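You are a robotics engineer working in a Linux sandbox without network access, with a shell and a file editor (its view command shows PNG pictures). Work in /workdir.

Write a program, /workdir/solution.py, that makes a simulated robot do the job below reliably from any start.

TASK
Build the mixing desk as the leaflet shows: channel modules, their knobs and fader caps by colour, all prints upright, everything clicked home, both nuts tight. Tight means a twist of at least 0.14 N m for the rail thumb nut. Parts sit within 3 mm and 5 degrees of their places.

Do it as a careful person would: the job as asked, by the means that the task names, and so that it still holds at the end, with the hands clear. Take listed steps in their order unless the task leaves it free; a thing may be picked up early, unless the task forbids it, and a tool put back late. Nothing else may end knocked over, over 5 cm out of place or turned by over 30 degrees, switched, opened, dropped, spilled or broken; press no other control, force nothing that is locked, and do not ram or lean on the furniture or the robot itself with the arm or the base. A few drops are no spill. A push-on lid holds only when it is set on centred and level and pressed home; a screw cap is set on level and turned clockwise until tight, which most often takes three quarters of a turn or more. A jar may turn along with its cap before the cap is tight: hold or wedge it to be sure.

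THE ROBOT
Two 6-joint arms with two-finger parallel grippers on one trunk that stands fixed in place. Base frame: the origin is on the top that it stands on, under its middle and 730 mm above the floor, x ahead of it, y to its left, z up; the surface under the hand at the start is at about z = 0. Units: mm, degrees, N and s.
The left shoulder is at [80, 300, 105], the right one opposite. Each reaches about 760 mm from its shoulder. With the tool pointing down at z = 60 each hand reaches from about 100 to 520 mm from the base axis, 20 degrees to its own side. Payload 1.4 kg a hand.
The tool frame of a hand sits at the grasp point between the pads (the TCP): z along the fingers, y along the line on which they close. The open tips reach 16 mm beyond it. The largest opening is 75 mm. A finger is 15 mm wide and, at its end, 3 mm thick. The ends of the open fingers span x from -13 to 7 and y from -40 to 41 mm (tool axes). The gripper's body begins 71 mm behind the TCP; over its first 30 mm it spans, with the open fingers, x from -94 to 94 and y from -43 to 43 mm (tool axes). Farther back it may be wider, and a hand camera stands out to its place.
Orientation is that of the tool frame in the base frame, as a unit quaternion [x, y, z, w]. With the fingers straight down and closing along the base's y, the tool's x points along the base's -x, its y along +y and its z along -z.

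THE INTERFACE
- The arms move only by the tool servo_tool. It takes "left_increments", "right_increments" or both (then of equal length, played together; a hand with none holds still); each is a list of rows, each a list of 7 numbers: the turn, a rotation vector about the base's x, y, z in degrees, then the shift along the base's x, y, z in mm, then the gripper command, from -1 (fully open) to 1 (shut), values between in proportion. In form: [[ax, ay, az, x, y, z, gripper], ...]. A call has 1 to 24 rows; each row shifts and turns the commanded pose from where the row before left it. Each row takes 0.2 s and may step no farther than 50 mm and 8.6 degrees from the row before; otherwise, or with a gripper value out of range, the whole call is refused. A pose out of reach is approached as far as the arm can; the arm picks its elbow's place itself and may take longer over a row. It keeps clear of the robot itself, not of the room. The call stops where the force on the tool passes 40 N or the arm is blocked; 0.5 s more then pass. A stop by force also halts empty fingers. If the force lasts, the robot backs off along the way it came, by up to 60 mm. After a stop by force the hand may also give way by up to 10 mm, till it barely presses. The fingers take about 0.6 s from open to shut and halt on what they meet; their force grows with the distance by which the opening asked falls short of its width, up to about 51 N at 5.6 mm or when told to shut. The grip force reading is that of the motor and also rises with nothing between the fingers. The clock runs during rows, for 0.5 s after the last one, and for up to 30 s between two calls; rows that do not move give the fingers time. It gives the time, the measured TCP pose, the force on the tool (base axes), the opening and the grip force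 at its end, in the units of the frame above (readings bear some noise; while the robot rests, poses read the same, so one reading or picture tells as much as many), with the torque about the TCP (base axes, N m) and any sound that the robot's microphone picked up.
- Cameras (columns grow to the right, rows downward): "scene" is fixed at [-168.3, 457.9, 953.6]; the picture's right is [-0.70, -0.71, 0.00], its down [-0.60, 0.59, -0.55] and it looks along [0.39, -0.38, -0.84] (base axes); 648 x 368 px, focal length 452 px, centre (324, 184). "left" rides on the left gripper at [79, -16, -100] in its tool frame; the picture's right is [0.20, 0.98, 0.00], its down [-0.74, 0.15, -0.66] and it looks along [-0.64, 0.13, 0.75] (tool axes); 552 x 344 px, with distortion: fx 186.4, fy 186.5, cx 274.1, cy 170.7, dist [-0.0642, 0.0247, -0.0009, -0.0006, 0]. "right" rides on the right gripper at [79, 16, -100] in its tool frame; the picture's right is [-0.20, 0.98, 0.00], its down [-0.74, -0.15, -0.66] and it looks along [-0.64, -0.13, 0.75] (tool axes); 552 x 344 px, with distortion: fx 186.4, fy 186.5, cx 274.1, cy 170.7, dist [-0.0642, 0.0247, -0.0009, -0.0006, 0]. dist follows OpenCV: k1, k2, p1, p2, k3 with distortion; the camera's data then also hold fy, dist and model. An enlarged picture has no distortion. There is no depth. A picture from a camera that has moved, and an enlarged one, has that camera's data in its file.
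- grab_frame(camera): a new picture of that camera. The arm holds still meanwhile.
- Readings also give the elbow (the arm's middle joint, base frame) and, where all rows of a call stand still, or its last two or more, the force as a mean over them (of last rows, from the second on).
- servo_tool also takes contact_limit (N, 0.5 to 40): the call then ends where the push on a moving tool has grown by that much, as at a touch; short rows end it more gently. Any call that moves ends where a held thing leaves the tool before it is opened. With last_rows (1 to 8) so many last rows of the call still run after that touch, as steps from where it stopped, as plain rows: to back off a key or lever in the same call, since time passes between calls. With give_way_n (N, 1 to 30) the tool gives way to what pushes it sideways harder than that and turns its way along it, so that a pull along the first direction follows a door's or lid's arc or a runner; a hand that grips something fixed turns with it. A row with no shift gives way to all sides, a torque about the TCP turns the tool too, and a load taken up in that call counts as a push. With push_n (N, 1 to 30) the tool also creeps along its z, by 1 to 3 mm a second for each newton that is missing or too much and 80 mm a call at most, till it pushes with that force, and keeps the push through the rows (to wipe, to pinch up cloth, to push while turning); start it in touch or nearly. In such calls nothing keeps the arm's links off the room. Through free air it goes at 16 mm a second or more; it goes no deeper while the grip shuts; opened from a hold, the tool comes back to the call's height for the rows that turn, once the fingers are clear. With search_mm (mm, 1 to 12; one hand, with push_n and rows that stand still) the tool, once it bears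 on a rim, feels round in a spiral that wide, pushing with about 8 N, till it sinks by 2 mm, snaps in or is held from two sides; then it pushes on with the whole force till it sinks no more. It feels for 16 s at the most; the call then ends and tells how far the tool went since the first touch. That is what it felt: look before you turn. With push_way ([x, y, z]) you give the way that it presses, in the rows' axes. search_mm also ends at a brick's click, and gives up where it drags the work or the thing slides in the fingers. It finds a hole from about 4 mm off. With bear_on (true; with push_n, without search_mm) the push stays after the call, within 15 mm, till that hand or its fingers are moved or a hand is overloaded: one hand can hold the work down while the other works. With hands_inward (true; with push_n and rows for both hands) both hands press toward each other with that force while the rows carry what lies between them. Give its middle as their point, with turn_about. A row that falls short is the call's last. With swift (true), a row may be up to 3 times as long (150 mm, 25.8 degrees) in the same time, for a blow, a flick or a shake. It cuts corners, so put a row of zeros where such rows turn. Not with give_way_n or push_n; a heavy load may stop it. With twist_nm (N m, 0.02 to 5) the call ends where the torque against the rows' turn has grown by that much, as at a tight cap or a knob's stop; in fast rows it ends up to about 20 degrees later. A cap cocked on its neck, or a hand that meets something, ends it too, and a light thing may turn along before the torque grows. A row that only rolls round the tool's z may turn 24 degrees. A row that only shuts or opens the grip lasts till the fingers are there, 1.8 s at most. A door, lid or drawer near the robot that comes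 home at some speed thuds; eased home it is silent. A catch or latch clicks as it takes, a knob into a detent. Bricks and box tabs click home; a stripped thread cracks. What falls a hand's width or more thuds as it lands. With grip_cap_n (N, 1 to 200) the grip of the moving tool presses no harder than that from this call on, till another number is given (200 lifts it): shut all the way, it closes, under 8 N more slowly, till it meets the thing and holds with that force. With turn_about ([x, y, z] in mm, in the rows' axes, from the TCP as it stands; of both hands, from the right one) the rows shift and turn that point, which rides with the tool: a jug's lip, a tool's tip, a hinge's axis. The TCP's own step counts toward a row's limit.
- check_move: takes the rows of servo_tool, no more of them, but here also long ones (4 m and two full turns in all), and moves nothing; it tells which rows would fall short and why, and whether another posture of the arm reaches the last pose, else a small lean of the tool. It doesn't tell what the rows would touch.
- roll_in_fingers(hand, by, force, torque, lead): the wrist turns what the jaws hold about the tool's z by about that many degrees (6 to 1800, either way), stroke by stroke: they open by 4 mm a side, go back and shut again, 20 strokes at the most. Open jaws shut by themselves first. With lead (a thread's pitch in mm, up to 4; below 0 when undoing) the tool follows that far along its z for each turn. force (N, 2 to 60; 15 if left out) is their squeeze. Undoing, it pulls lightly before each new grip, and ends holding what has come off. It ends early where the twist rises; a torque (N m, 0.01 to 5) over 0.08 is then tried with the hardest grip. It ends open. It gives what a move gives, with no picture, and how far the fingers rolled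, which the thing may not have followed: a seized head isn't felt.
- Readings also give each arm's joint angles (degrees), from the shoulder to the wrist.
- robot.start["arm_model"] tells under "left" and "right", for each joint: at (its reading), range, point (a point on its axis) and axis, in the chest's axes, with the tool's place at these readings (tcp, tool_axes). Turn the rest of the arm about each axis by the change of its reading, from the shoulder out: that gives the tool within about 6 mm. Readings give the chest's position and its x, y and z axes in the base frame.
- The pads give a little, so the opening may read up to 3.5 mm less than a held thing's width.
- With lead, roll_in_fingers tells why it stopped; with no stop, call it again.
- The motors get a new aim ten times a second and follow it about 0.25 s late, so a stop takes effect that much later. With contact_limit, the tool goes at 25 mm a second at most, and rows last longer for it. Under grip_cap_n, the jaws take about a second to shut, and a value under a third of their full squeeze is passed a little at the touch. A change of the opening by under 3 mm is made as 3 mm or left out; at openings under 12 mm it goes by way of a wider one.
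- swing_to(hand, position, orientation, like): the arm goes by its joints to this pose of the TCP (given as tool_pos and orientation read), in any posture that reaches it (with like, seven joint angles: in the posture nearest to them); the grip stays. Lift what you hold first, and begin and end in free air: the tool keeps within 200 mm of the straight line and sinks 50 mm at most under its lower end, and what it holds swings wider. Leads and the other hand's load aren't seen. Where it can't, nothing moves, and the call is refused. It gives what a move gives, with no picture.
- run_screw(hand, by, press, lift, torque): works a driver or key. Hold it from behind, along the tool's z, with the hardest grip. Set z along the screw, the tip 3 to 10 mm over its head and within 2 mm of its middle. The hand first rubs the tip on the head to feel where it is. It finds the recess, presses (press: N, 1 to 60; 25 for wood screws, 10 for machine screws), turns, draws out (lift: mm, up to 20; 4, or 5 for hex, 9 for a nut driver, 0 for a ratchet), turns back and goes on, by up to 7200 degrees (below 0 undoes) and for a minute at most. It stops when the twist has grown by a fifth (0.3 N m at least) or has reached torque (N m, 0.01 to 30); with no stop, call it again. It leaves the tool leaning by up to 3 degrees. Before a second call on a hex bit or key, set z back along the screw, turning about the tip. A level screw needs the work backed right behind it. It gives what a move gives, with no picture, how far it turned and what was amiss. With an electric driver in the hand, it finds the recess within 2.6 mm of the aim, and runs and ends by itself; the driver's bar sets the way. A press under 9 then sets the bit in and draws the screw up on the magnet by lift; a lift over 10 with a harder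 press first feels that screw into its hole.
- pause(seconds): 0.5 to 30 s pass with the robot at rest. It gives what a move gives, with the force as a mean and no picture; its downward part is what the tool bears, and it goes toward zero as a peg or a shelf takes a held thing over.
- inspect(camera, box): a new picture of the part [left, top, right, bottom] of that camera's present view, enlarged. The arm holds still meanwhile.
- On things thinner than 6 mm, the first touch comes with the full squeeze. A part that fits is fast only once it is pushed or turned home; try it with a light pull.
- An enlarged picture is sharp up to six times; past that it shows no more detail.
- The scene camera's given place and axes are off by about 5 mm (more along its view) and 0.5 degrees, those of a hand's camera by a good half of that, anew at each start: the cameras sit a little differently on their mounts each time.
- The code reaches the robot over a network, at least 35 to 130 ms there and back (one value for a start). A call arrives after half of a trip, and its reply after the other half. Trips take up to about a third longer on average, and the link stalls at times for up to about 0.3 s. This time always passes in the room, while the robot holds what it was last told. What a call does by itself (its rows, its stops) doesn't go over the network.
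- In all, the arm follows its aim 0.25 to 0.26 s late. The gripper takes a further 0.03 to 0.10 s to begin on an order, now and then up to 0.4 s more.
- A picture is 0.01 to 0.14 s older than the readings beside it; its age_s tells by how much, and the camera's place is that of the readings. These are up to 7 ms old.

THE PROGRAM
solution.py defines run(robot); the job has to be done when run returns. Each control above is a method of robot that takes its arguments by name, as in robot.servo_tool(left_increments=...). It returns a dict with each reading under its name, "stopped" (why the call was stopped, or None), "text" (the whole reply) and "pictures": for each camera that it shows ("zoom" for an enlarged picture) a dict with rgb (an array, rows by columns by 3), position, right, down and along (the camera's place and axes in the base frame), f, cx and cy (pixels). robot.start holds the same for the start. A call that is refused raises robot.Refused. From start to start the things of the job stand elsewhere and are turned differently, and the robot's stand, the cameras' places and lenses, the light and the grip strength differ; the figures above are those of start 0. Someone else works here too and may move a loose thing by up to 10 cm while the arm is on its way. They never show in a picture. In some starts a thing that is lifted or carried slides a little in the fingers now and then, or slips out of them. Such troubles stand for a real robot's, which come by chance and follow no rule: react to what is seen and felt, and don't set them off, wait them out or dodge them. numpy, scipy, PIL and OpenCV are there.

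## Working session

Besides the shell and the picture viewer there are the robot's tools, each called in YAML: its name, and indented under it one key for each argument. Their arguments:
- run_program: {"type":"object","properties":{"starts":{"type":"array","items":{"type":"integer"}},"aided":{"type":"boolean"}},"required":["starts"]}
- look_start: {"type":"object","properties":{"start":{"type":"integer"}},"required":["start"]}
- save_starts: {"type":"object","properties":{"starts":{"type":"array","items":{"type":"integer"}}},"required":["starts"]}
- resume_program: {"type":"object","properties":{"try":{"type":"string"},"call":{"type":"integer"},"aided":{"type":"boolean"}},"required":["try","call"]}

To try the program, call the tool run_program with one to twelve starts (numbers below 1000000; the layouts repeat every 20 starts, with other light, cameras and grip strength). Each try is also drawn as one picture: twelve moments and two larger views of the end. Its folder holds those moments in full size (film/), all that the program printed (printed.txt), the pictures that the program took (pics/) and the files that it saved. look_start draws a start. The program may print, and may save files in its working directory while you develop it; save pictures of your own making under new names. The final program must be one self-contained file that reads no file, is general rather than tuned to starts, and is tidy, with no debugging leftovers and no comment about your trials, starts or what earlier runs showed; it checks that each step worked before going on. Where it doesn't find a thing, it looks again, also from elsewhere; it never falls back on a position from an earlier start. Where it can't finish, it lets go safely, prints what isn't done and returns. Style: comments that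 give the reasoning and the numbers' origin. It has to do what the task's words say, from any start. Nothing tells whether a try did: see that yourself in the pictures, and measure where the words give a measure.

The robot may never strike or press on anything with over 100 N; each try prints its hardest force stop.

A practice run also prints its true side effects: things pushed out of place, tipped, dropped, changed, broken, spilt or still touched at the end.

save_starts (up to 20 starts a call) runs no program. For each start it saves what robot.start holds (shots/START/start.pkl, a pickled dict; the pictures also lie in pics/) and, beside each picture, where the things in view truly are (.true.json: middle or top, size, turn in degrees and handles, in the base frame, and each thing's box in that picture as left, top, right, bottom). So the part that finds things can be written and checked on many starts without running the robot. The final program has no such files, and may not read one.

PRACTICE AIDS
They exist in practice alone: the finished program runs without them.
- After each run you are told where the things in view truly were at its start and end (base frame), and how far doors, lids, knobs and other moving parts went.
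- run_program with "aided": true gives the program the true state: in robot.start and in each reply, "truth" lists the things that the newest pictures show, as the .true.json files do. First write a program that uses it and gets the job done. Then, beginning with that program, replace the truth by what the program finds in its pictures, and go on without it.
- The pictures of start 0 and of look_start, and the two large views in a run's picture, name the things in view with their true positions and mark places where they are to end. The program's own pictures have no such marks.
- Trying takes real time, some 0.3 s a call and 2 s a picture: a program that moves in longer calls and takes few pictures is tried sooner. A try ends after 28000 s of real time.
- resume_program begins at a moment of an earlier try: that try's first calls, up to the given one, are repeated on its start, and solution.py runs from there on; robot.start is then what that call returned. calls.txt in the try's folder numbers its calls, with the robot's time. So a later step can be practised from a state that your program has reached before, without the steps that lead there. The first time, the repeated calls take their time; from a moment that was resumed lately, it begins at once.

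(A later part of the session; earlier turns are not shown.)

```bash
cd /workdir; cat src/60_planner.py src/35_room.py; cat dev/tracer.py dev/drops.py dev/drops2.py dev/load.py
```

```text
# --------------------------------------------------------------------------
# Choosing how to hold a part, and where to put it down for a better hold
# --------------------------------------------------------------------------

# Each open finger stands so far off the part. The hand comes in and leaves along its
# fingers by BACK.
FINGER_GAP, BACK = 4.5, 35.0
# Far from the desk the table may be so much higher than it is reckoned to be.
UNEVEN = 5.0

# Putting a part down on the way costs this much, and as much more each further time.
LAYOVER = 3
# The cost taken for a lie from which no hold leads straight to the seat.
DEAD_END = 18

# Millimetres and degrees kept in hand, since it is not known how a part will sit in the
# fingers, and even less how it will lie once it has been put down.
RESERVE, LYING_RESERVE = 1.5, 4.0

# Shutting fingers turn a part square to them from this far off (degrees); to come in so
# far askew they open by that much more (mm).
SKEW, SKEW_ROOM = 25, 7

# direct: whether it leads straight to the seat. skew: by how much the tool is off square.
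Plan = namedtuple("Plan", "cost arm tool width direct skew room", defaults=(False, HERE, 0))
NO_PLAN = Plan(np.inf, None, None, None)


def open_for(width):
    return np.minimum(np.rint(width + 2 * FINGER_GAP), WIDEST)


def way_out(part, holds):
    """How far the hand has to draw back till its tips have left the part."""
    return np.maximum(BACK, TIP + 8 - apply(inv(holds), part.shape.corners)[..., 2].min(-1))


def awry(T):
    """The cost of a lie by how far from upright it is: each step of righting has to pay."""
    return (angle_between(T[..., :3, 2], Z) / 23) ** 2


def backed(tools, by):
    moved = tools.copy()
    moved[..., :3, 3] -= np.asarray(by)[..., None] * tools[..., :3, 2]
    return moved


class Planner(Scout):
    """Costs are on one scale: 1 is as bad as a hand that leans by 30 degrees."""

    def posture_cost(self, arm, tools, *others, reserve=RESERVE):
        """The cost of tool poses, if the arm reaches them and the others that go with them."""
        q = np.array([arm.joints(T) for T in (tools, *others)])
        spare, lean = spare_range(q).min(0), angle_between(tools[..., :3, 2], -Z)
        # A stretched elbow turns far for a small step outwards. From a fold of about 155 degrees
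        # on, the robot may hold the hand back from its own shoulder.
        stretch, fold = 60 - q[..., 2].min(0), (q[..., 2] + q[..., 3] / 3).max(0)
        cost = ((lean / 30) ** 2 + (np.maximum(8 - spare, 0) / 6) ** 2
                + (np.maximum(stretch, 0) / 20) ** 2 + (np.maximum(fold - 145, 0) / 12) ** 2)
        return np.where((spare > reserve) & (lean < 68 - reserve), cost, np.inf)

    def crowding(self, arm, room, tools, widths, reserve=RESERVE):
        """The cost of how near the open hand comes to other things."""
        gaps, openings = np.zeros(len(tools)), open_for(widths)
        for opening in np.unique(openings):
            these = openings == opening
            gaps[these] = arm.clearance(room, arm.joints(tools[these]),
                                        hand_balls(opening, arm.sign))
        return np.where(gaps > reserve - 2, (np.maximum(8 - gaps, 0) / 4) ** 2, np.inf)

    def site(self, arm, room, part, T, holds, toll, reserve=RESERVE):
        """For each hold, the least cost of having the part at T, and the tool's pose for it.

        There the hand comes and goes both empty and, from above, with the part.
        """
        tools = T @ np.array(part.same)[:, None] @ holds.T
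        away = backed(tools, way_out(part, holds.T))
        raised = at(0, 0, part.lift) @ tools
        cost = toll + self.posture_cost(arm, tools, away, raised, reserve=reserve)
        # The clearance takes longest, so only the easiest postures are tried for it.
        order = np.argsort(cost, None)[:np.isfinite(cost).sum()]
        result = np.full(cost.shape, np.inf)
        for batch in np.array_split(order, range(150, len(order), 150)):
            k = np.unravel_index(batch, cost.shape)
            result[k] = cost[k] + np.maximum(*(
                self.crowding(arm, room, T[k], holds.width[k[1]], reserve) for T in (tools, away)))
            if len(batch) and cost[k][-1] > result.min() + 4:
                break
        turns = result.argmin(0), np.arange(len(holds.T))
        return result[turns], tools[turns]

    def seating(self, arm, room, part, holds, reserve=RESERVE):
        """The same for its seat. There a leaning hand pushes less truly, and the camera should
        have a quarter of the desk in the half of its picture that the hand leaves free."""
        tools = part.goal @ np.array(part.same)[:, None] @ holds.T
        x, y, z = np.moveaxis(apply(inv(tools @ arm.mount) @ self.desk, DESK_TOP[::7]), -1, 0)
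        shown = ((abs(x) < 1.3 * z) & (-0.9 * z < y) & (y < 0.2 * z)).mean(-1)
        steep = np.maximum(angle_between(tools[..., :3, 2], -Z) - 30, 0)
        toll = 2 * np.maximum(1 - 4 * shown, 0) + (steep / 13) ** 2
        return self.site(arm, room, part, part.goal, holds, toll, reserve)

    def direct(self, part, T, rooms, seatings, reserve=RESERVE):
        """The best way to take the part from a pose straight to its seat."""
        plans = []
        for arm, room, toll in zip(self.arms, rooms, seatings):
            cost, tools = self.site(arm, room, part, T, part.holds, toll, reserve)
            k = cost.argmin()
            plans.append(Plan(cost[k], arm, tools[k], part.holds.width[k], True))
        return min(plans, key=lambda plan: plan.cost)

    def attitudes(self, arm, part, hold, width):
        """For each rest, the best way to let go of it: cost, rest, and the tool's pose with
        the part's middle over the origin and all just clear of the plane z = 0."""
        hand = hand_balls(open_for(width), arm.sign)
        for rest in part.rests[not part.stands:]:
            options = []
            for same, lean in itertools.product(part.same, range(0, part.lean + 1, 8)):
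                T = part.lying(rest @ same, np.zeros(3))
                middle, upright = apply(T, part.shape.centre), swing((T @ hold)[:3, 2], -Z)
                if norm(upright) - lean > 64:
                    continue
                leaned = nudge(np.r_[unit(upright) * min(lean, norm(upright)), 0, 0, 0], middle) @ T
                rise = max(1 - apply(leaned, part.skin)[:, 2].min(),
                           2 - (apply(leaned @ hold, hand[:, :3])[:, 2] - hand[:, 3]).min())
                options.append(((max(norm(upright) - lean, 0) / 35) ** 2 + (lean / 20) ** 2
                                + (rise / 6) ** 2, T, at(0, 0, rise) @ leaned @ hold))
            if options:
                yield min(options, key=lambda option: option[0])

    def onward(self, part, lying, moves, seatings):
        """For each move of a lying part, about what it would then cost to take it to its seat."""
        tools, costs = lying @ np.array(part.same)[:, None] @ part.holds.T, []
        for arm, toll in zip(self.arms, seatings):
            rating = toll + (angle_between(tools[..., :3, 2], -Z) / 25) ** 2
            k = np.unravel_index(np.argsort(rating, None)[:36:3], rating.shape)
            costs.append(toll[k[1]] + self.posture_cost(arm, moves[:, None] @ tools[k],
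                                                        reserve=LYING_RESERVE))
        return np.hstack(costs).min(1)

    def spots(self, arm, room, part, lying, tool, width, seatings):
        """Free, flat places to let go in that attitude, as costs and moves from the origin.
        Those come first from which the way on is easy."""
        points = np.mgrid[-280:120:25, -560:561:25, :1].reshape(3, -1).T.astype(float)
        points[:, 2] = room.height_at(points)
        free = room.gaps(points + 16 * Z, np.zeros(1)) > 24
        points = points[free & (points[:, 2] <= BOARD + 1)]
        moves = np.array([at(point) for point in points])[:, None] @ turn(Z, np.arange(0, 360, 30))
        moves = moves.reshape(-1, 4, 4)
        tools = moves @ tool
        cost = self.posture_cost(arm, tools, backed(tools, BACK), at(0, 0, part.lift) @ tools)
        cost += ((norm((place(moves) - place(arm.stand))[:, :2]) - 330) / 200) ** 2
        best = np.argsort(cost)[:min(np.isfinite(cost).sum(), 1200)]
        onward = np.minimum(self.onward(part, lying, moves[best], seatings), DEAD_END)
        # Leave room for the fingers all round, and for a part that tumbles or rolls.
        outline = apply(lying, part.skin)[::5] * (1, 1, 0)
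        outline = np.vstack([outline, outline + 14 * unit(outline)])
        for k in best[np.argsort(cost[best] + onward)]:
            if np.ptp(room.height_at(apply(moves[k], outline))) < 1:
                crowding = self.crowding(arm, room, tools[k][None], np.array([width]))[0]
                if np.isfinite(crowding):
                    yield cost[k] + crowding / 4, moves[k]

    def layover(self, arm, part, hold, width, rooms, seatings):
        """Where to put down a part so held that the next hold serves better."""
        room, best = rooms[self.arms.index(arm)], NO_PLAN
        for cost, lying, tool in sorted(self.attitudes(arm, part, hold, width), key=lambda a: a[0]):
            cost += LAYOVER * (part.layovers + 1)
            spots = self.spots(arm, room, part, lying, tool, width, seatings)
            for more, move in itertools.islice(spots, 0, 16 * (cost < best.cost), 5):
                # Failing a way on to the seat, a lie nearer to upright is a gain.
                if cost + more < best.cost:
                    onward = self.direct(part, move @ lying, rooms, seatings, LYING_RESERVE).cost
                    onward = min(onward, DEAD_END + awry(lying))
                    if cost + more + onward < best.cost:
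                        best = Plan(cost + more + onward, arm, move @ tool, width)
        return best

    def outlook(self, part, whim):
        """Each arm's room, and its costs of seating the part by each hold. With a whim, chance
        has a say, so that a hold that has failed is not chosen again and again."""
        rooms = [self.room(arm, but=part) for arm in self.arms]
        return rooms, [self.seating(arm, room, part, part.holds)[0] + part.holds.cost
                       + whim * self.chance.exponential(1, len(part.holds.T))
                       for arm, room in zip(self.arms, rooms)]

    def askew(self, part, rooms):
        """The last resort: a hold anywhere on the faces that can be pinched, and not square."""
        chance, holds, skews = self.chance, [], []
        for k in chance.integers(len(part.pinches), size=6000):
            middle, axis, width, cost = part.pinches[k]
            aside = np.cross(axis, chance.normal(0, part.shape.radius / 4, 3))
            pads = middle + aside + np.outer((-1, 1), axis) * (width / 2 - 2.5)
            angle, flip = chance.uniform(0, 360), chance.choice((0, 180))
            hold = pinching(middle + aside, axis, angle, flip, 2)
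            off = chance.uniform(-SKEW, SKEW, 3) * (1, 0, 1) * chance.uniform()
            skew = nudge(np.r_[off, 0, 0, 0], (TIP - 2) * Z)
            if (part.shape.gaps(pads).max() < -2 and part.clears(hold, width + 2) > -0.5
                    and part.clears(hold @ skew, open_for(width + SKEW_ROOM)) > 2):
                holds.append((hold @ skew, width + SKEW_ROOM, cost / 3 + (norm(off) / 12) ** 2))
                skews.append(skew)
        if not holds:
            return NO_PLAN
        holds, plans = Holds(*map(np.array, zip(*holds))), []
        for arm, room in zip(self.arms, rooms):
            cost, tools = self.site(arm, room, part, part.T, holds, holds.cost)
            k = cost.argmin()
            plans.append(Plan(cost[k], arm, tools[k], holds.width[k] - SKEW_ROOM, False, skews[k],
                              SKEW_ROOM))
        return min(plans, key=lambda plan: plan.cost)

    def choose(self, part, whim):
        """The arm and the tool's pose to pick the part up with."""
        rooms, seatings = self.outlook(part, whim)
        best, holds = self.direct(part, part.T, rooms, seatings), part.holds
        if best.cost < LAYOVER * (part.layovers + 1) + 2:
            return best
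        # Holds are rated ever more closely by the lie in which they can leave the part.
        lies = np.array([R @ same for R in part.rests[not part.stands:] for same in part.same])
        leans = angle_between((lies[:, None] @ holds.T)[..., :3, 2], -Z)
        promise = (awry(lies)[:, None] / 2 + (leans / 45) ** 2 + 99 * (leans > 64)).min(0)
        offers = []
        for arm, room in zip(self.arms, rooms):
            toll = holds.cost + whim * self.chance.exponential(1, len(holds.T))
            cost, tools = self.site(arm, room, part, part.T, holds, toll + promise)
            for k in np.argsort(cost)[:min(24, np.isfinite(cost).sum())]:
                ways = self.attitudes(arm, part, holds.T[k], holds.width[k])
                gain = min((more + awry(lying) / 2 for more, lying, _ in ways), default=np.inf)
                taking = cost[k] - promise[k]
                offers.append((taking + gain, taking, arm, tools[k], k))
        for _, cost, arm, tool, k in sorted(offers, key=lambda offer: offer[0])[:3]:
            cost += self.layover(arm, part, holds.T[k], holds.width[k], rooms, seatings).cost
            if cost < best.cost:
                best = Plan(cost, arm, tool, holds.width[k])
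        return best if np.isfinite(best.cost) else self.askew(part, rooms)

    def haul(self, part):
        """How to drag a part to where there is more room round it: the arm, its pose with the
        shut fingertips just above the part, and the move."""
        chance, count = self.chance, 1500
        skin, own = apply(part.T, part.skin), Room([(part.shape, part.T)])
        tips = part.middle + chance.normal(0, part.shape.radius / 5, (count, 3))
        tips[:, 2] = own.height_at(tips)
        tools = (turn(Z, chance.uniform(0, 360, count)) @ turn(Y, 180 + chance.normal(0, 20, count))
                 @ turn(Z, chance.uniform(0, 360, count)) @ at(0, 0, -TIP))
        tools[:, :3, 3] += tips + UNEVEN * Z
        moves = unit(chance.normal(0, 1, (count, 3)) * (1, 1, 0))
        moves *= chance.uniform(25, 90, (count, 1))
        # The fingertips need a flat spot, and the part must not be drawn up against anything.
        slope = np.ptp(own.height_at(tips[:, None] + circle(4, 0, sides=8)), axis=1)
        others, offers = Room(self.placed(but=part), self.floor), []
        way = skin[::3] + np.linspace(0 * moves, moves, 10)[:, :, None]
        buried = np.maximum(others.height_at(way) - way[..., 2] - 2, 0).mean(-1)
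        upper = skin[skin[:, 2] > part.middle[2]][::3]
        freedom = others.gaps(upper + moves[:, None], np.zeros(len(upper))).min(-1)
        toll = (slope / 2 + 10 * (buried.max(0) - buried[0]) + np.maximum(18 - freedom, 0) / 2
                + norm(moves) / 40 + norm((tips - part.middle)[:, :2]) / 10
                + np.where(tips[:, 2] > part.middle[2], 0, np.inf))
        ends = tools.copy()
        ends[:, :3, 3] += moves
        for arm in self.arms:
            cost = toll + self.posture_cost(arm, tools, ends, at(0, 0, BACK) @ tools)
            best, room = np.argsort(cost)[:min(np.isfinite(cost).sum(), 200)], self.room(arm, part)
            for poses in (tools[best], ends[best]):
                cost[best] += self.crowding(arm, room, poses, np.full(len(best), -2 * FINGER_GAP))
            offers += [(cost[k], arm, tools[k], moves[k]) for k in best if np.isfinite(cost[k])]
        if not offers:
            raise Setback("no hand can get at it")
        return min(offers, key=lambda offer: offer[0])[1:]


# --------------------------------------------------------------------------
# What is in the way
# --------------------------------------------------------------------------

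def disc(radius):
    return cv2.getStructuringElement(cv2.MORPH_ELLIPSE, (2 * radius + 1, 2 * radius + 1))


def at_height(eye, rays, z):
    return eye + rays * ((z - eye[2]) / np.minimum(rays[..., 2:], -1e-3))


class Room:
    """The height of everything on the table, as a map of 2 mm cells."""

    CELL, CORNER, CELLS = 2.0, np.array([-520.0, -900.0]), np.array([450, 900])
    # The map is also kept with everything grown sideways by so many cells.
    GROWTH = np.array([0, 1, 2, 4, 7, 12, 20, 28, 36])

    def __init__(self, items, under=None):
        self.height = under.height.copy() if under else np.full(self.CELLS, TABLE, np.float32)
        for shape, T in items:
            for solid in shape.solids:
                self.add(solid, T)

    def cells(self, points):
        index = np.rint((points[..., :2] - self.CORNER) / self.CELL).astype(int)
        return tuple(np.moveaxis(np.clip(index, 0, self.CELLS - 1), -1, 0))

    def add(self, solid, T):
        corners = apply(T, solid.corners)
        rows, columns = (np.arange(index[0], index[1] + 1) for index in
                         self.cells(np.array([corners.min(0) - 4, corners.max(0) + 4])))
        normals = solid.normals @ T[:3, :3].T
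        # Half a cell is added sideways, so that thin things fall on one.
        offsets = solid.offsets + normals @ place(T) + norm(normals[:, :2]) * self.CELL / 2
        x, y = self.CORNER[0] + self.CELL * rows, self.CORNER[1] + self.CELL * columns
        rise = np.where(abs(normals[:, 2]) < 1e-6, 1e-6, normals[:, 2])
        z = (offsets - x[:, None, None] * normals[:, 0] - y[:, None] * normals[:, 1]) / rise
        top, bottom = z[..., rise > 0].min(-1), z[..., rise < 0].max(-1)
        window = np.ix_(rows, columns)
        self.height[window] = np.maximum(self.height[window], np.where(top > bottom, top, TABLE))

    def height_at(self, points):
        return self.height[self.cells(points)]

    def grown(self):
        maps = [self.height]
        for by in np.diff(self.GROWTH):
            maps.append(cv2.dilate(maps[-1], disc(by)))
        return np.stack(maps, -1)

    def gaps(self, points, radii):
        """The clearance of balls. Heights are known better than places and count double."""
        above = (points[..., 2] - radii).astype(np.float32)[..., None]
        beside = ((self.GROWTH + 0.5) * self.CELL - radii[:, None]).astype(np.float32)
        return np.minimum(2 * (above - self.grown[self.cells(points)]), beside).max(-1)

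    def ground(self, eye, ray, rise):
        """The height of what a thing lies on whose middle is on the ray, so far above it."""
        points = at_height(eye, ray, np.arange(60, TABLE - 1, -2)[:, None] + rise)
        heights = self.height_at(points)
        height = heights[np.argmax(heights >= points[:, 2] - rise - 0.1)]
        # Parts lie between the racks' bars and beside the block rather than on them.
        return height if height > BLOCK_TOP + 1 else min(height, BOARD)

    def shows(self, points, eyes):
        """Whether nothing stands between points and eyes, but for the first 20 mm."""
        way = eyes - points
        ray = np.linspace(points + 20 * unit(way), points + 0.8 * way, 40)
        return (ray[..., 2] > self.height_at(ray)).all(0)
"""dev layer: log what the job does"""
from hook import *
def wrap(cls,name,after=None,before=None):
    f=getattr(cls,name)
    def g(s,*a,**k):
        if before: before(s,*a,**k)
        r=f(s,*a,**k)
        if after: after(s,r,*a,**k)
        return r
    setattr(cls,name,g)
def tilt(T): return round(float(angle_between(T[:3,2],Z)),1)
def htilt(T): return None if T is None else round(float(angle_between(T[:3,2],-Z)))
r1=lambda x:np.round(x,1)
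wrap(Part,'study',lambda s,r,v,f:log('study',s.name,getattr(v,'n',0),r,r1(s.middle),'tilt',tilt(s.T),'ev',s.evidence.round()))
wrap(Planner,'choose',lambda s,r,p,w:log('choose',p.name,'NONE') if r.arm is None else log('choose',p.name,r.arm.name,'cost',r1(r.cost),'lean',htilt(r.tool),'w',r1(r.width),'hold',r1(place(inv(p.T)@r.tool)),htilt(inv(p.T)@r.tool)))
def _fl(s,r,p,v):
    c=apply(s.held,p.shape.centre);s._v=v
    log('  load',v.n,f'f{v.focal[0]:.0f} {r[0].score:.2f} {r[0].length:.0f}',r1(step_of(r[0].T@inv(s.held),c)),f'| {r[1].score:.2f} {r[1].length:.0f}',r1(step_of(r[1].T@inv(s.held),c)) if r[1].score>r[0].score+.05 else '',s.arm.opening)
    pickle.dump(('load',v.n,p.name,s.held,s.doubt,s.arm.tool),LOADS);LOADS.flush()
LOADS=open('loads.pkl','ab')
wrap(Job,'fit_load',_fl)
_lal=Job.look_at_load
def lal(s,p):
    h=s.held;_lal(s,p);st=step_of(s.held@inv(h),apply(h,p.shape.centre))
    if norm(st[3:])>2.5 or norm(st[:3])>6: log('  SLID',p.name,r1(st),'up',r1(s.arm.tool[2,:3]))
Job.look_at_load=lal
wrap(Job,'look_at_desk',lambda s,r,a,v:log('  desk',v.n,f'{r.score:.2f} {r.length:.0f}',r1(step_of(r.T,place(a.tool)))))
TRUE={'battery':'plug-in battery pack','meter':'level meter module','phones knob':'headphone level knob','aerial':'stub aerial','rail':'module clamp rail'}
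def true_name(p): return TRUE.get(p.name) or p.name.replace(' knob',' channel knob').replace(' module',' channel module')
START=int(os.getcwd().split('start')[-1]) if 'start' in os.getcwd() else 0
def _loc(s,T,p):
    tr=[t for t in getattr(s._v,'truth',None) or [] if t['name']==true_name(p)];err=''
    if tr:
        mid=(p.shape.corners.min(0)+p.shape.corners.max(0))/2
        err='err '+str(r1(apply(T,mid)-apply(inv(desk_true(START)),tr[0]['centre'])))+f" t{tr[0]['tilt']}"
    log('  at',r1(place(T)-place(p.seat)),'tilt',r1(swing(Z,T[:3,2])[:2]),'yaw %.1f'%((rotvec(T@inv(p.seat))[2]+90)%180-90) if len(p.feet)>1 else '','F',s.arm.force.round(),err)
wrap(Job,'locate',_loc)
def rows(name):
    f=getattr(Job,name)
    def g(s,*a,**k):
        rows=[];arm=s.arm;play=arm.play;t0=place(arm.tool)
        def p(*a,**k): play(*a,**k);rows.append(f'{(place(arm.tool)-t0)[2]:.1f}:{arm.force[2]:.0f}')
        arm.play=p
        try: f(s,*a,**k)
        finally:
            del arm.play
            if rows: log('  '+name,s.clicked,*rows,'side',r1(place(arm.tool)-t0)[:2],'F',arm.force[:2].round())
    setattr(Job,name,g)
for name in ('touch','press','draw_out'): rows(name)
_cd=Bench.check_desk
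def cd(s):
    d=s.desk;_cd(s);log('CHECK desk',r1(step_of(s.desk@inv(d),place(d))))
Bench.check_desk=cd
wrap(Job,'seat',before=lambda s,p,t:log('SEAT',p.name,'lean',htilt(t),'q',s.arm.joints(t).round()))
wrap(Job,'seat',lambda s,r,p,t:p.push and log('HOME',p.name,'click'))
wrap(Job,'put_down',before=lambda s,p,t:log('PUT',p.name,'lean',htilt(t),'at',r1(place(t@s.held)),'tilt',tilt(t@s.held)))
wrap(Job,'find_on_desk',lambda s,r,a,p:log('  on desk',p.name,f'{r.score:.2f}',r1(place(r.T)-place(p.seat)),'tilt',tilt(r.T)))
wrap(Job,'near_seat',lambda s,r,a,p,*k:log('HOME',p.name,r))
wrap(Job,'stroke',lambda s,r,p:log('STROKE',r[0].name,len(r[1]),'lean',htilt(r[1][0])))
wrap(Job,'wind',lambda s,r,a,p:log('  wind',r,'step',np.argmin(norm(p-a.q)),len(p),'T',a.torque[2],'F',r1(a.force),'open',a.opening))
_ti=Job.tighten
def ti(s,p):
    _ti(s,p)
    if p.name=='right nut' and RECHECK:
        l=[x for x in s.parts if x.name=='left nut'][0];log('RECHECK');
        with contextlib.suppress(Setback): _ti(s,l)
        l.done=l.seated=True
RECHECK=False
Job.tighten=ti
def _go(s,p,w):
    s.arms[0].play([s.arms[0].aim],rest=0);snapshot(s,p.name)
wrap(Job,'fit_part',before=_go)
def _print(*a): log('PRINT',*a);print(*[str(x)[:110] for x in a])
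core.print=_print
def snapshot(job,tag):
    d=dict(n=Proxy.n,arms=[{k:v for k,v in a.__dict__.items() if k not in('robot',)} for a in job.arms],parts=[{k:getattr(p,k) for k in('T','doubt','evidence','seated','done','last_seen','bearings','layovers','seat','likely')} for p in job.parts],
           job={k:getattr(job,k) for k in('width','doubt','held','clicks','lifted','desk')},arm=job.arm and job.arm.name)
    os.makedirs('s',exist_ok=True);pickle.dump(d,open(f's/{Proxy.n:04d}.pkl','wb'));log('snapshot',Proxy.n,tag)
def restore(robot,path):
    d=pickle.load(open(path,'rb'));start=robot.start
    class Rb: Refused=robot.Refused
    Rb.start=pickle.load(open(f"/workdir/shots/{int(path.split('start')[1].split('/')[0])%20}/start.pkl",'rb'))
    job=Job(Rb);px=Proxy(robot);Proxy.n=d['n']
    for a,x in zip(job.arms,d['arms']): a.__dict__.update(x);a.robot=px
    for p,x in zip(job.parts,d['parts']): p.__dict__.update(x)
    job.__dict__.update(d['job']);job.arm=d['arm'] and job.arms[d['arm']=='right'];job.furnish();return job

wrap(Scout,'survey',before=lambda s,w,c,*a:log('SURVEY',len(w),w[0].name,r1(c)))
wrap(Scout,'clashes',lambda s,r,p:r and log('clash',p.name))
class Cap_(BaseException): pass
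def trial(robot,cap=5000,goes=8,job=None):
    """whole job, but parts that keep failing are skipped and the real time is capped"""
    def check(s,*a,**k):
        if time.time()-T0>cap and not s.arm: raise Cap_()
    wrap(Bench,'go',before=check);wrap(Job,'fit_part',before=check)
    whole=Job.assemble;core.GOES=goes
    fp=Job.fit_part
    def guarded(s,*a):
        try: return fp(s,*a)
        except Setback: raise
        except Exception as e:
            import traceback;log('BUG',traceback.format_exc());raise Setback('BUG '+repr(e))
    Job.fit_part=guarded
    def assemble(s):
        while True:
            try: return whole(s)
            except Setback as e:
                p=[p for p in s.parts if not p.done][0];_print('SKIP',p.name);p.done=True
                for o in s.parts:
                    if isinstance(p,Module) and o.tone==p.tone or isinstance(p,Rail) and isinstance(o,Nut): o.done=True
    Job.assemble=assemble
    try: core.run(Proxy(robot)) if job is None else job.assemble()
    except Cap_: _print('TIME CAP')
import sys;sys.path.insert(0,'/workdir/dev')
from tracer import *
rng=np.random.default_rng(START);DROP={};NOW={}
def _fp(s,p,w):
    NOW.update(job=s,part=p)
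    if p.name==LAST: raise Cap_()
wrap(Job,'fit_part',before=_fp)
_follow=Arm.follow
def follow(s,corners,pace=35):
    j,p=NOW.get('job'),NOW.get('part')
    if not(j and j.arm is s and p.name in DROP): return _follow(s,corners,pace)
    path=stepped([s.aim,*corners],pace,7.5)[1:];k=min(len(path),1+int(DROP.pop(p.name)*len(path)))
    s.play(path[:k],rest=0);log('DROP',p.name,k,len(path),r1(place(s.tool)))
    s.grip(j.width+10);s.play([s.aim],rest=3);s.grip(0)
    if k<len(path): s.play(path[k:])
Arm.follow=follow
wrap(Planner,'haul',lambda s,r,p:log('HAUL',p.name,r1(p.middle),'tilt',tilt(p.T),r[0].name,'lean',htilt(r[1]),r1(r[2])))
rows('drag')
LAST='left nut'
def run(robot):
    core.HUNTS=2
    for p in kit()[:5]: DROP[p.name]=rng.uniform(0.2,1.15)
    trial(robot,cap=3300,goes=12)
import sys;sys.path.insert(0,'/workdir/dev')
from tracer import *
rng=np.random.default_rng(START);DROP={};NOW={}
def _fp(s,p,w):
    NOW.update(job=s,part=p)
    if p.name==LAST: raise Cap_()
wrap(Job,'fit_part',before=_fp)
_follow=Arm.follow
def follow(s,corners,pace=35):
    j,p=NOW.get('job'),NOW.get('part')
    if not(j and j.arm is s and p.name in DROP): return _follow(s,corners,pace)
    path=stepped([s.aim,*corners],pace,7.5)[1:];k=min(len(path),1+int(DROP.pop(p.name)*len(path)))
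    s.play(path[:k],rest=0);log('DROP',p.name,k,len(path),r1(place(s.tool)))
    s.grip(j.width+10);s.play([s.aim],rest=3);s.grip(0)
    if k<len(path): s.play(path[k:])
Arm.follow=follow
wrap(Planner,'haul',lambda s,r,p:log('HAUL',p.name,r1(p.middle),'tilt',tilt(p.T),r[0].name,'lean',htilt(r[1]),r1(r[2])))
rows('drag')
LAST=None
def run(robot):
    core.HUNTS=2
    first={p.name:rng.uniform(0.2,1.15) for p in kit()[:5]}
    for n in {117:['yellow module'],119:['blue module']}.get(START,[]): DROP[n]=first[n]
    for p in kit()[5:]:
        if rng.uniform()<(0.35 if p.tone in PAINTS else 0.65): DROP[p.name]=rng.uniform(0.3,1.15)
    trial(robot,cap=5400,goes=12)
from core import *
def numbers(run): return sorted(int(os.path.basename(f)[:4]) for f in glob.glob(f'/workdir/runs/{run}/v/*.pkl'))
def load(run,n,blockers=()):
    d=pickle.load(open(f'/workdir/runs/{run}/v/{n:04d}.pkl','rb'))
    if 'png' in d: im=cv2.imdecode(d['png'],1)
    else: im=cv2.imread([x for x in sorted(glob.glob(f'/workdir/runs/{run}/pics/*.png')) if '/000_' not in x][numbers(run).index(n)])
    p=dict(d['pic'],rgb=im[...,::-1]);v=View(p,d['T'],[*blockers,(UPPER_ARM,d['frames'][1]),(hand_shape(round(d['opening']+1)),d['frames'][5])]);v.rgb/=d.get('cast',1);v.d=d;v.n=n;v.picture=p;return v
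def bench(run,parts=()):
    s=int(run.split('start')[1])
    class Rb: start=pickle.load(open(f'/workdir/shots/{s%20}/start.pkl','rb'))
    b=Planner(Rb,list(parts))
    for n in numbers(run):
        d=pickle.load(open(f'/workdir/runs/{run}/v/{n:04d}.pkl','rb'));a=b.arms[d['arm']=='right'];a.errors,a.stand,a.mount=d['errors'],d['stand'],d['mount'];a.cast=d.get('cast',np.ones(3))
    b.furnish();return b
def show_blobs(v,B,sc=1):
    im=draw(v,[],sc)
    for bl in B:
        u=v.project(bl.middle)*sc;r=bl.radius*v.focal[0]/((bl.middle-v.eye)@v.T[:3,2])*sc
        cv2.circle(im,u.astype(int),int(r),{'red':(0,0,255),'green':(0,255,0),'blue':(255,0,0),'yellow':(0,255,255),'orange':(0,128,255),None:(255,0,255)}[bl.tone],1)
    return im
def job_at(run,n):
    d=pickle.load(open(f'/workdir/runs/{run}/s/{n:04d}.pkl','rb'))
    class Rb: Refused=KeyError;start=pickle.load(open(f"/workdir/shots/{int(run.split('start')[1])%20}/start.pkl",'rb'))
    job=Job(Rb)
    for a,x in zip(job.arms,d['arms']): a.__dict__.update(x)
    for p,x in zip(job.parts,d['parts']): p.__dict__.update(x)
    job.__dict__.update(d['job']);job.arm=d['arm'] and job.arms[d['arm']=='right'];job.furnish();return job
def named(job,name): return [p for p in job.parts if p.name==name][0]
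```

```bash
cd /workdir; python tools/dropstat.py 038 | cut -c1-190 | tail -90; cat tools/dropstat.py
```

```text
102 left nut 364 317 choo [((38, 87, 42), 0), ((52, -252, -30), 0)]
.102 yellow knob 2071 45 PRIN [((-73, 35, 9), 90)]
103 left nut 359 74 choo [((64, -30, 8), 0), ((25, -259, -30), 0)]
..103 meter 969 48 choo [((96, -165, -6), 52)]
...104 green fader cap 814 48 choo [((-58, 84, 29), 66)]
..104 master knob 1267 36 choo []
104 phones knob 1339 43 choo []
104 aerial 1424 48 choo []
105 left nut 303 465 choo [((38, 87, 42), 0), ((5, -274, -30), 0)]
..108 yellow fader cap 792 51 choo [((-79, 87, 23), 136)]
.108 blue fader cap 1079 77 choo [((-62, -43, 30), 0)]
108 meter 1231 172 PRIN [((85, -121, 15), 23)]
109 left nut 274 376 choo [((58, -83, 8), 0), ((2, -239, -30), 0)]
109 red fader cap 1663 173 PRIN [((-64, 113, 30), 0)]
110 right nut 364 59 choo [((38, 87, 35), 0), ((41, -35, 35), 0)]
110 red knob 516 70 choo [((93, -97, 9), 87)]
.110 meter 910 60 HOME [((72, -104, 15), 1), ((72, -101, 17), 0), ((72, -102, 19), 1)]
110 phones knob 1012 418 PRIN []
110 aerial 1457 194 choo []
.113 red knob 608 660 PRIN [((19, 87, 9), 180)]
.113 red fader cap 1407 348 PRIN [((-63, 113, 30), 0)]
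116 left nut 402 311 choo [((93, -63, 8), 180), ((33, -283, -30), 0)]
.116 yellow knob 1158 129 choo [((-5, -232, -29), 0)]
.116 master knob 1648 272 PRIN []
.......117 phones knob 1175 419 PRIN []
117 aerial 1613 245 PRIN []
.118 green knob 613 93 choo [((9, 1, 29), 88)]
.118 aerial 1080 392 PRIN []
.119 left nut 344 40 choo [((98, -29, 10), 90), ((51, -236, -30), 0)]
.119 yellow knob 1308 80 choo [((-49, 55, 29), 90)]
...
import sys,re;sys.path.insert(0,'/workdir/dev')
from load import *
TRUE={'battery':'plug-in battery pack','meter':'level meter module','phones knob':'headphone level knob','master knob':'large master knob','aerial':'stub aerial','rail':'module clamp rail','left nut':'rail thumb nut','right nut':'rail thumb nut'}
def true_name(n): return TRUE.get(n) or n.replace(' knob',' channel knob').replace(' module',' channel module')
def drops(prefix):
  for d in sorted(glob.glob(f'/workdir/runs/{prefix}_*')):
    run=os.path.basename(d);s=int(run.split('start')[1]);L=open(d+'/log.txt').read().splitlines();ns=numbers(run)
    for i,l in enumerate(L):
        m=re.search(r'c(\d+)\] DROP (.*?) \d+ \d+ ',l)
        if not m: continue
        n,name=int(m[1]),m[2];nxt=[x for x in L[i:] if f'choose {name}' in x or f'SKIP {name}' in x or 'TIME CAP' in x or f'HOME {name}' in x]
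        e=int(re.search(r'c(\d+)\]',nxt[0])[1]);seen={}
        for k in [k for k in ns if n+3<k<=max(e,n+30)][:60]:
            for t in pickle.load(open(f'{d}/v/{k:04d}.pkl','rb'))['truth'] or []:
                if t['name']==true_name(name): seen[tuple(apply(inv(desk_true(s)),np.array(t['centre'],float)).round(-0).astype(int).tolist())]=t
        yield run,name,n,e,nxt[0].split('] ')[1][:4],seen
if __name__=='__main__':
    for run,name,n,e,how,seen in drops(sys.argv[1]):
        if e-n>35 or how!='choo': print(run[-3:],name,n,e-n,how,[(k,t['tilt']) for k,t in seen.items()][:3])
        else: print('.',end='')
```

```bash
cd /workdir; cat src/20_shapes.py; sed -n 1,140p src/30_vision.py
```

```text
# --------------------------------------------------------------------------
# The kit. Sizes were measured in enlarged pictures. All places are given from
# the middle of the desk's top: x to the rear, y to the left, z up. A part's
# frame lies in the middle of the face that it sits on and has these axes once
# the part is fitted with its print upright.
# --------------------------------------------------------------------------

def hue_of(*rgb):
    return unit(np.array(rgb) - np.mean(rgb))


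PAINTS = {"red": hue_of(200, 45, 45), "yellow": hue_of(235, 200, 40),
          "green": hue_of(50, 160, 80), "blue": hue_of(45, 95, 200)}
WOOD, ORANGE = hue_of(215, 170, 115), hue_of(230, 120, 30)

BOARD, TABLE = -38.0, -48.0
SLOT_PITCH = 52.0
SLOTS = {colour: (-36.0, 113.0 - SLOT_PITCH * i) for i, colour in enumerate(PAINTS)}
STUDS, STUD_HEIGHT = ((36.8, 87.1), (36.8, -16.9)), 40.3
BATTERY_SLOT, METER_SLOT, AERIAL_SOCKET = (84.9, 31.1), (70.9, -104.0), (85.0, 119.0)
BATTERY_SEAT = (85.5, 31.8)
MASTER_SHAFT, PHONES_SHAFT = (-61.2, -106.8), (3.6, -106.8)
MODULE_HEIGHT, TAB_HEIGHT, GAIN_X, FADER_X = 19.7, 7.6, 34.2, -27.7
CARD_DEPTH, PLUG_DEPTH, SHAFT_HEIGHT, TANG_HEIGHT, RAIL_HEIGHT = 11.0, 12.9, 12.3, 10.2, 20.0
KNOB_GAP, CAP_GAP = 1.5, 1.0
AERIAL_BLOCK, BLOCK_TOP = (24.5, -319.4), BOARD + 17
METER_RACK, RACK_TOP = (105.0, -207.0), BOARD + 13


def patch(middle, size, z, hue=NO_HUE, light=0):
    return Mark(rectangle(span(middle[0], size[0]), span(middle[1], size[1]), z), hue, light)


def strokes(z, width, *lines, hue=NO_HUE):
    """Dark print: each line is given as x, y, x, y, ... of its corners."""
    marks = []
    for line in lines:
        corners = np.c_[np.reshape(line, (-1, 2)), np.full(len(line) // 2, z)]
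        for a, b in zip(corners, corners[1:]):
            side = width / 2 * unit(np.cross(Z, b - a))
            marks.append(Mark([a - side, b - side, b + side, a + side], hue, -1))
    return marks


def bore(radius, z, middle=(0, 0), seen=1):
    """The mouth of a hole: on the underside at z = 0, else on top."""
    return Mark(circle(radius, z, middle)[::1 if z else -1], light=-1, seen=seen)


def card(x=span(0, 1.6), y=span(0, 1.6)):
    """The circuit card under a part, which plugs into a slot of the desk."""
    return box(x, y, (-CARD_DEPTH, 0), seen=0.3)


def shaft(middle, z):
    """A potentiometer's shaft with the flat hexagonal nut at its foot."""
    return [drum((5.8, 5.8), (z, z + 1), middle, 6, seen=0),
            drum((3, 3), (z + 1, z + SHAFT_HEIGHT), middle, 12)]


def desk_shape():
    solids = [box((-110.6, 108.5), (-142, 142), (BOARD, 0), seen=0.3)]
    for y in ((142.7, 152), (-150.9, -140.2)):
        solids.append(box((-112.5, 108.5), y, (BOARD, 1.3), 1.5, hue=WOOD, seen=0.3))
    solids += [drum((2.8, 2.8), (0, STUD_HEIGHT), middle, 12) for middle in STUDS]
    solids += shaft(MASTER_SHAFT, 0) + shaft(PHONES_SHAFT, 0)
    marks = [patch((-103.4, SLOTS[c][1]), (12.4, 35.4), 0, PAINTS[c]) for c in PAINTS]
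    frames = [(middle, (77.7, 10.2)) for middle in SLOTS.values()]
    for middle, size in frames + [(BATTERY_SLOT, (10.2, 48)), (METER_SLOT, (36.2, 10.2))]:
        marks += [patch(middle, size, 0, light=1),
                  patch(middle, np.subtract(size, 6.4), 0, light=-1)]
    marks += [Mark(circle(6.9, 0.5, AERIAL_SOCKET), light=1), bore(3.4, 0.5, AERIAL_SOCKET)]
    return Shape(solids, marks, 3)


def board_shape():
    """The board that the desk stands on, with the aerial's block and the racks' bars."""
    solids = [box((-166.7, 344), (-348.6, 399), (TABLE, BOARD)),
              box(*(span(middle, 28) for middle in AERIAL_BLOCK), (BOARD, BLOCK_TOP))]
    bars = [(-9, 10, (176, 402)), (90.7, 10, (176, 402)),
            (91.3, 7, (-340, -281)), (114.8, 7, (-340, -281))]
    solids += [box(span(x, width), y, (BOARD, RACK_TOP)) for x, width, y in bars]
    solids += [box(span(METER_RACK[0], 46), span(METER_RACK[1] + y, 7), (BOARD, RACK_TOP))
               for y in (-18, 18)]
    return Shape(solids, pitch=6)


def print_on(colour):
    """Hue and lightness of the print: black on yellow, white on the rest."""
    return (NO_HUE, -1) if colour == "yellow" else (-PAINTS[colour], 1)


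def module_shape(colour):
    top = MODULE_HEIGHT
    solids = [box((-60, 60), (-17.3, 17.3), (0, top), 0.99, hue=PAINTS[colour]),
              box((60, 82), (-12, 12), (0, TAB_HEIGHT)), card(x=(-35, 35)),
              box(span(FADER_X, 7.8), (-1.05, 1.05), (top, top + TANG_HEIGHT))]
    marks = [patch((-23.8, 0), (55.5, 2.9), top, light=-1)]
    marks += [patch((-50.6 + 6.63 * k, y), (0.8, 5.6), top, *print_on(colour))
              for k in range(9) for y in (-8.9, 8.9)]
    return Shape(solids + shaft((GAIN_X, 0), top), marks, 3)


def rail_shape():
    holes = [bore(3.9, z, (0, y), seen=3) for z in (0, RAIL_HEIGHT) for y in (-52, 52)]
    return Shape([box((-9, 9), (-98, 98), (0, RAIL_HEIGHT))], holes, 3, mirrors=True)


def nut_shape():
    """A knurled drum on a narrower collar."""
    solids = [drum((10.9, 10.9), (3.9, 14.4)), drum((7, 7), (0, 3.9), seen=0.3)]
    return Shape(solids, [bore(3.2, 15), bore(3.2, 0)])


def knob_shape(radii, height, disc, hue=NO_HUE):
    """A fluted cone with a metal disc on top and the bore beneath."""
    marks = [Mark(circle(disc, height), -hue, 1), bore(3.1, 0)]
    return Shape([drum(radii, (0, height - 0.7), hue=hue)], marks)


def master_shape():
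    """All mirror, with flutes 1 mm deep. The rim of its disc is lost in any glare."""
    marks = [Mark(circle(13.6, 20), seen=0.15), bore(3.1, 0)]
    return Shape([drum((17.2, 16), (0, 19.3), rough=0.5)], marks, mirrors=True)


def cap_shape(colour):
    body = box((-11.8, 11.8), (-7.8, 7.8), (0, 16), 1.5, hue=PAINTS[colour])
    slot = Mark(rectangle(span(0, 9), span(0, 2.8), 0)[::-1], light=-1)
    return Shape([body], [patch((0, 0), (2.3, 14.1), 16, *print_on(colour)), slot], 1.5)


def battery_shape():
    """Its marks are the straight strokes of the word BATTERY."""
    stems = [(0.9, y, 9.3, y) for y in (26.4, 7.9, 0.7, -4.3, -12.4)]
    bars = [(8.6, 11.4, 8.6, -10), (5.1, -5.2, 5.1, -9.8), (1.6, -5.2, 1.6, -10)]
    word = strokes(26, 1.6, *stems, *bars, (0.9, 18.2, 9.3, 15.1, 0.9, 11.9),
                   (0.9, -22.8, 4.3, -22.8), (9.3, -19.7, 4.3, -22.8, 9.3, -25.9))
    body = box((-16.9, 16.9), (-35, 35), (0, 26), 2, hue=ORANGE)
    return Shape([body, card(y=(-20.5, 6.5)), card(y=(9.5, 20.5))], word)


def meter_shape():
    """Its marks are the face, the scale with its red end, the needle and the letters VU."""
    marks = [patch((0, 0), (31.5, 45.1), 22, light=1),
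             *strokes(22, 0.9, (1.3, 18, 5.5, 12, 7.8, 5.5, 8.4, 0, 7.3, -7.5),
                      (3.2, 17.2, -13.8, 4.2)),
             *strokes(22, 1.7, (7.3, -7.5, 5, -13, 1.4, -17.6), hue=PAINTS["red"]),
             *strokes(22, 1.2, (-5.8, 5.6, -11.8, 3.3, -5.8, 1),
                      (-5.8, -0.7, -11.2, -0.7, -11.2, -4.8, -5.8, -4.8))]
    return Shape([box((-19, 19), (-26, 26), (0, 22), 1.5), card(x=(-14.5, 14.5))], marks)


def aerial_shape():
    """The black rod, its collar and the plug with its chamfer."""
    solids = [drum((6.4, 4.3), (16.3, 78.1)), drum((6.45, 6.45), (0, 16.3)),
              drum((3.15, 3.15), (1.1 - PLUG_DEPTH, 0), sides=12),
              drum((1.8, 3.15), (-PLUG_DEPTH, 1.1 - PLUG_DEPTH), sides=12)]
    return Shape(solids, centre=33 * Z)


# --------------------------------------------------------------------------
# Fitting shapes to pictures by their edges
# --------------------------------------------------------------------------

# Edge strength is the step in brightness per pixel over the brightness itself.
# Grain gives about 0.01, a clean edge 0.05 to 0.4.
CLEAR_EDGE = 0.05
# Blur and lighting make a part look larger or smaller by this much (mm) all round.
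SIZE_DOUBT = 0.1

Edges = namedtuple("Edges", "pixel across gain points hue light loose weight length rough")
Fit = namedtuple("Fit", "T score length information covariance")
CHANCE = np.random.default_rng(0).standard_normal((500, 6))

# Range of hue (degrees) and least saturation of each paint. The table's wood
# has a hue of about 35 and a saturation of up to 0.5.
TONES = {"red": (-20, 13, 0.45), "yellow": (39, 66, 0.53), "orange": (13, 32, 0.62),
         "green": (95, 170, 0.3), "blue": (200, 245, 0.36)}
# In too bright a picture red is cut off, at 230 or more once the colour cast is taken out.
# The hue of orange then rises by up to 25, so that such pixels may have either paint.
GLARE, GLARE_SHIFT = 228, 25


def tones(rgb):
    """For each paint, which pixels of a picture may have it."""
    hue, saturation, value = cv2.split(cv2.cvtColor(rgb, cv2.COLOR_RGB2HSV))
    wider = {"orange": GLARE_SHIFT * (value > GLARE)}
    return {name: ((hue - low) % 360 < high - low + wider.get(name, 0)) & (saturation > least)
            & (value > 35) for name, (low, high, least) in TONES.items()}


class View:
    """A picture, the camera's pose and the (shape, pose) pairs that may hide things in it."""

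    def __init__(self, picture, T, blockers=()):
        self.T, self.blockers = T, list(blockers)
        self.focal = np.array([picture["f"], picture.get("fy", picture["f"])])
        # The given centre counts from the picture's corner, arrays from a pixel's middle.
        self.centre = np.array([picture["cx"], picture["cy"]]) - 0.5
        self.dist = picture.get("dist", np.zeros(5))
        self.rgb = cv2.GaussianBlur(picture["rgb"].astype(np.float32), (0, 0), 0.6)
        self.size = np.array(self.rgb.shape[1::-1])

    @property
    def eye(self):
        return place(self.T)

    def behind(self, blockers):
        """The same view with more things that may hide others."""
        view = copy.copy(self)
        view.blockers = [*self.blockers, *blockers]
        return view

    def tones(self):
        return tones(self.rgb)

    def taken(self):
        """A mask of the known parts, with a margin."""
        solids = [(s, T) for shape, T in self.blockers if shape.marks for s in shape.solids]
        return cv2.dilate(self.covered((s, T) for s, T in solids if s.hue.any()), disc(4))

    def project(self, points):
        """Pixels of points; those behind the camera land far outside the picture."""
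        local = (points - self.eye) @ self.T[:3, :3]
        depth = np.maximum(local[..., 2], 1e-3)
        x, y = (np.clip(local[..., k] / depth, -3, 3) for k in (0, 1))
        k1, k2, p1, p2, k3 = self.dist
        r = x * x + y * y
        bulge = 1 + r * (k1 + r * (k2 + r * k3))
        bent = [x * bulge + 2 * p1 * x * y + p2 * (r + 2 * x * x),
                y * bulge + 2 * p2 * x * y + p1 * (r + 2 * y * y)]
        return np.stack(bent, -1) * self.focal + self.centre

    def rays(self, pixels):
        K = np.array([[self.focal[0], 0, self.centre[0]], [0, self.focal[1], self.centre[1]],
                      [0, 0, 1]])
        flat = cv2.undistortPoints(np.reshape(pixels, (-1, 1, 2)).astype(float), K, self.dist)
        return unit(np.c_[flat[:, 0], np.ones(len(flat))] @ self.T[:3, :3].T)

    def inside(self, pixels, border=3):
        return ((pixels > border) & (pixels < self.size - 1 - border)).all(-1)

    def colours(self, pixels):
        """The colours at a two-dimensional array of pixels."""
        return cv2.remap(self.rgb, pixels.astype(np.float32), None, cv2.INTER_CUBIC,
                         borderMode=cv2.BORDER_REPLICATE)

    def shows(self, points):
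        return self.inside(self.project(points)) & ~self.hidden(points)

    def paint(self, points):
        """The colours at those of the points that are in view."""
        column, row = np.rint(self.project(points[self.shows(points)])).astype(int).T
        return self.rgb[row, column]

    def hidden(self, points, others=()):
        hidden = np.zeros(len(points), bool)
        for shape, T in (*self.blockers, *others):
            back = inv(T)
            hidden |= shape.hides(apply(back, points), apply(back, self.eye), -0.15)
        return hidden

    def shows_well(self, points):
        """Which points are near, seen steeply enough and clear of the border and the hand."""
        around = points + 15 * np.array([X, Y, -X, -Y])[:, None]
        shown = self.inside(self.project(around), 10).all(0) & ~self.hidden(points)
        shown &= self.hidden(around.reshape(-1, 3) + 40 * Z).reshape(4, -1).sum(0) == 0
        return shown & (norm(self.eye - points) < 400) & (angle_between(self.eye - points, Z) < 52)

    def covered(self, solids):
        """A mask of the pixels that (solid, pose) pairs take up."""
        mask = np.zeros(self.size[::-1], np.uint8)
        for solid, T in solids:
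            points = apply(T, solid.hull)
            points = points[angle_between(points - self.eye, self.T[:3, 2]) < 80]
            if len(points):
                cv2.fillConvexPoly(mask, cv2.convexHull(self.project(points).astype(np.int32)), 1)
        return mask

    def edges(self, shape, T, others=()):
        """The points of a shape's outline, creases and marks that this picture shows."""
        eye = apply(inv(T), self.eye)
        way = unit(eye - shape.points)
        front1, front2 = dot(way, shape.n1), dot(way, shape.n2)
        rim = (front1 > 0) != (front2 > 0)
        flat = (np.minimum(front1, front2) > 0.12) & shape.sharp
        i = np.flatnonzero((rim | flat) & (shape.seen > 0))
        side = unit(np.cross(shape.along[i], way[i]))
        side *= np.sign(dot(side, shape.out[i]) + 1e-9)[:, None]
        local = shape.points[i] + shape.soft[i, None] * np.where(rim[i, None], side, shape.out[i])
        keep = self.inside(self.project(apply(T, local)))
        keep[keep] = ~shape.hides(local[keep], eye, -0.15, shape.owner[i[keep]])
        keep[keep] = ~self.hidden(apply(T, local[keep]), others)
        i, points, side = i[keep], apply(T, local[keep]), side[keep] @ T[:3, :3].T
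        pixel = self.project(points)
        rates = np.stack([self.project(points + 0.1 * e) - pixel for e in np.eye(3)], -1) * 10
```

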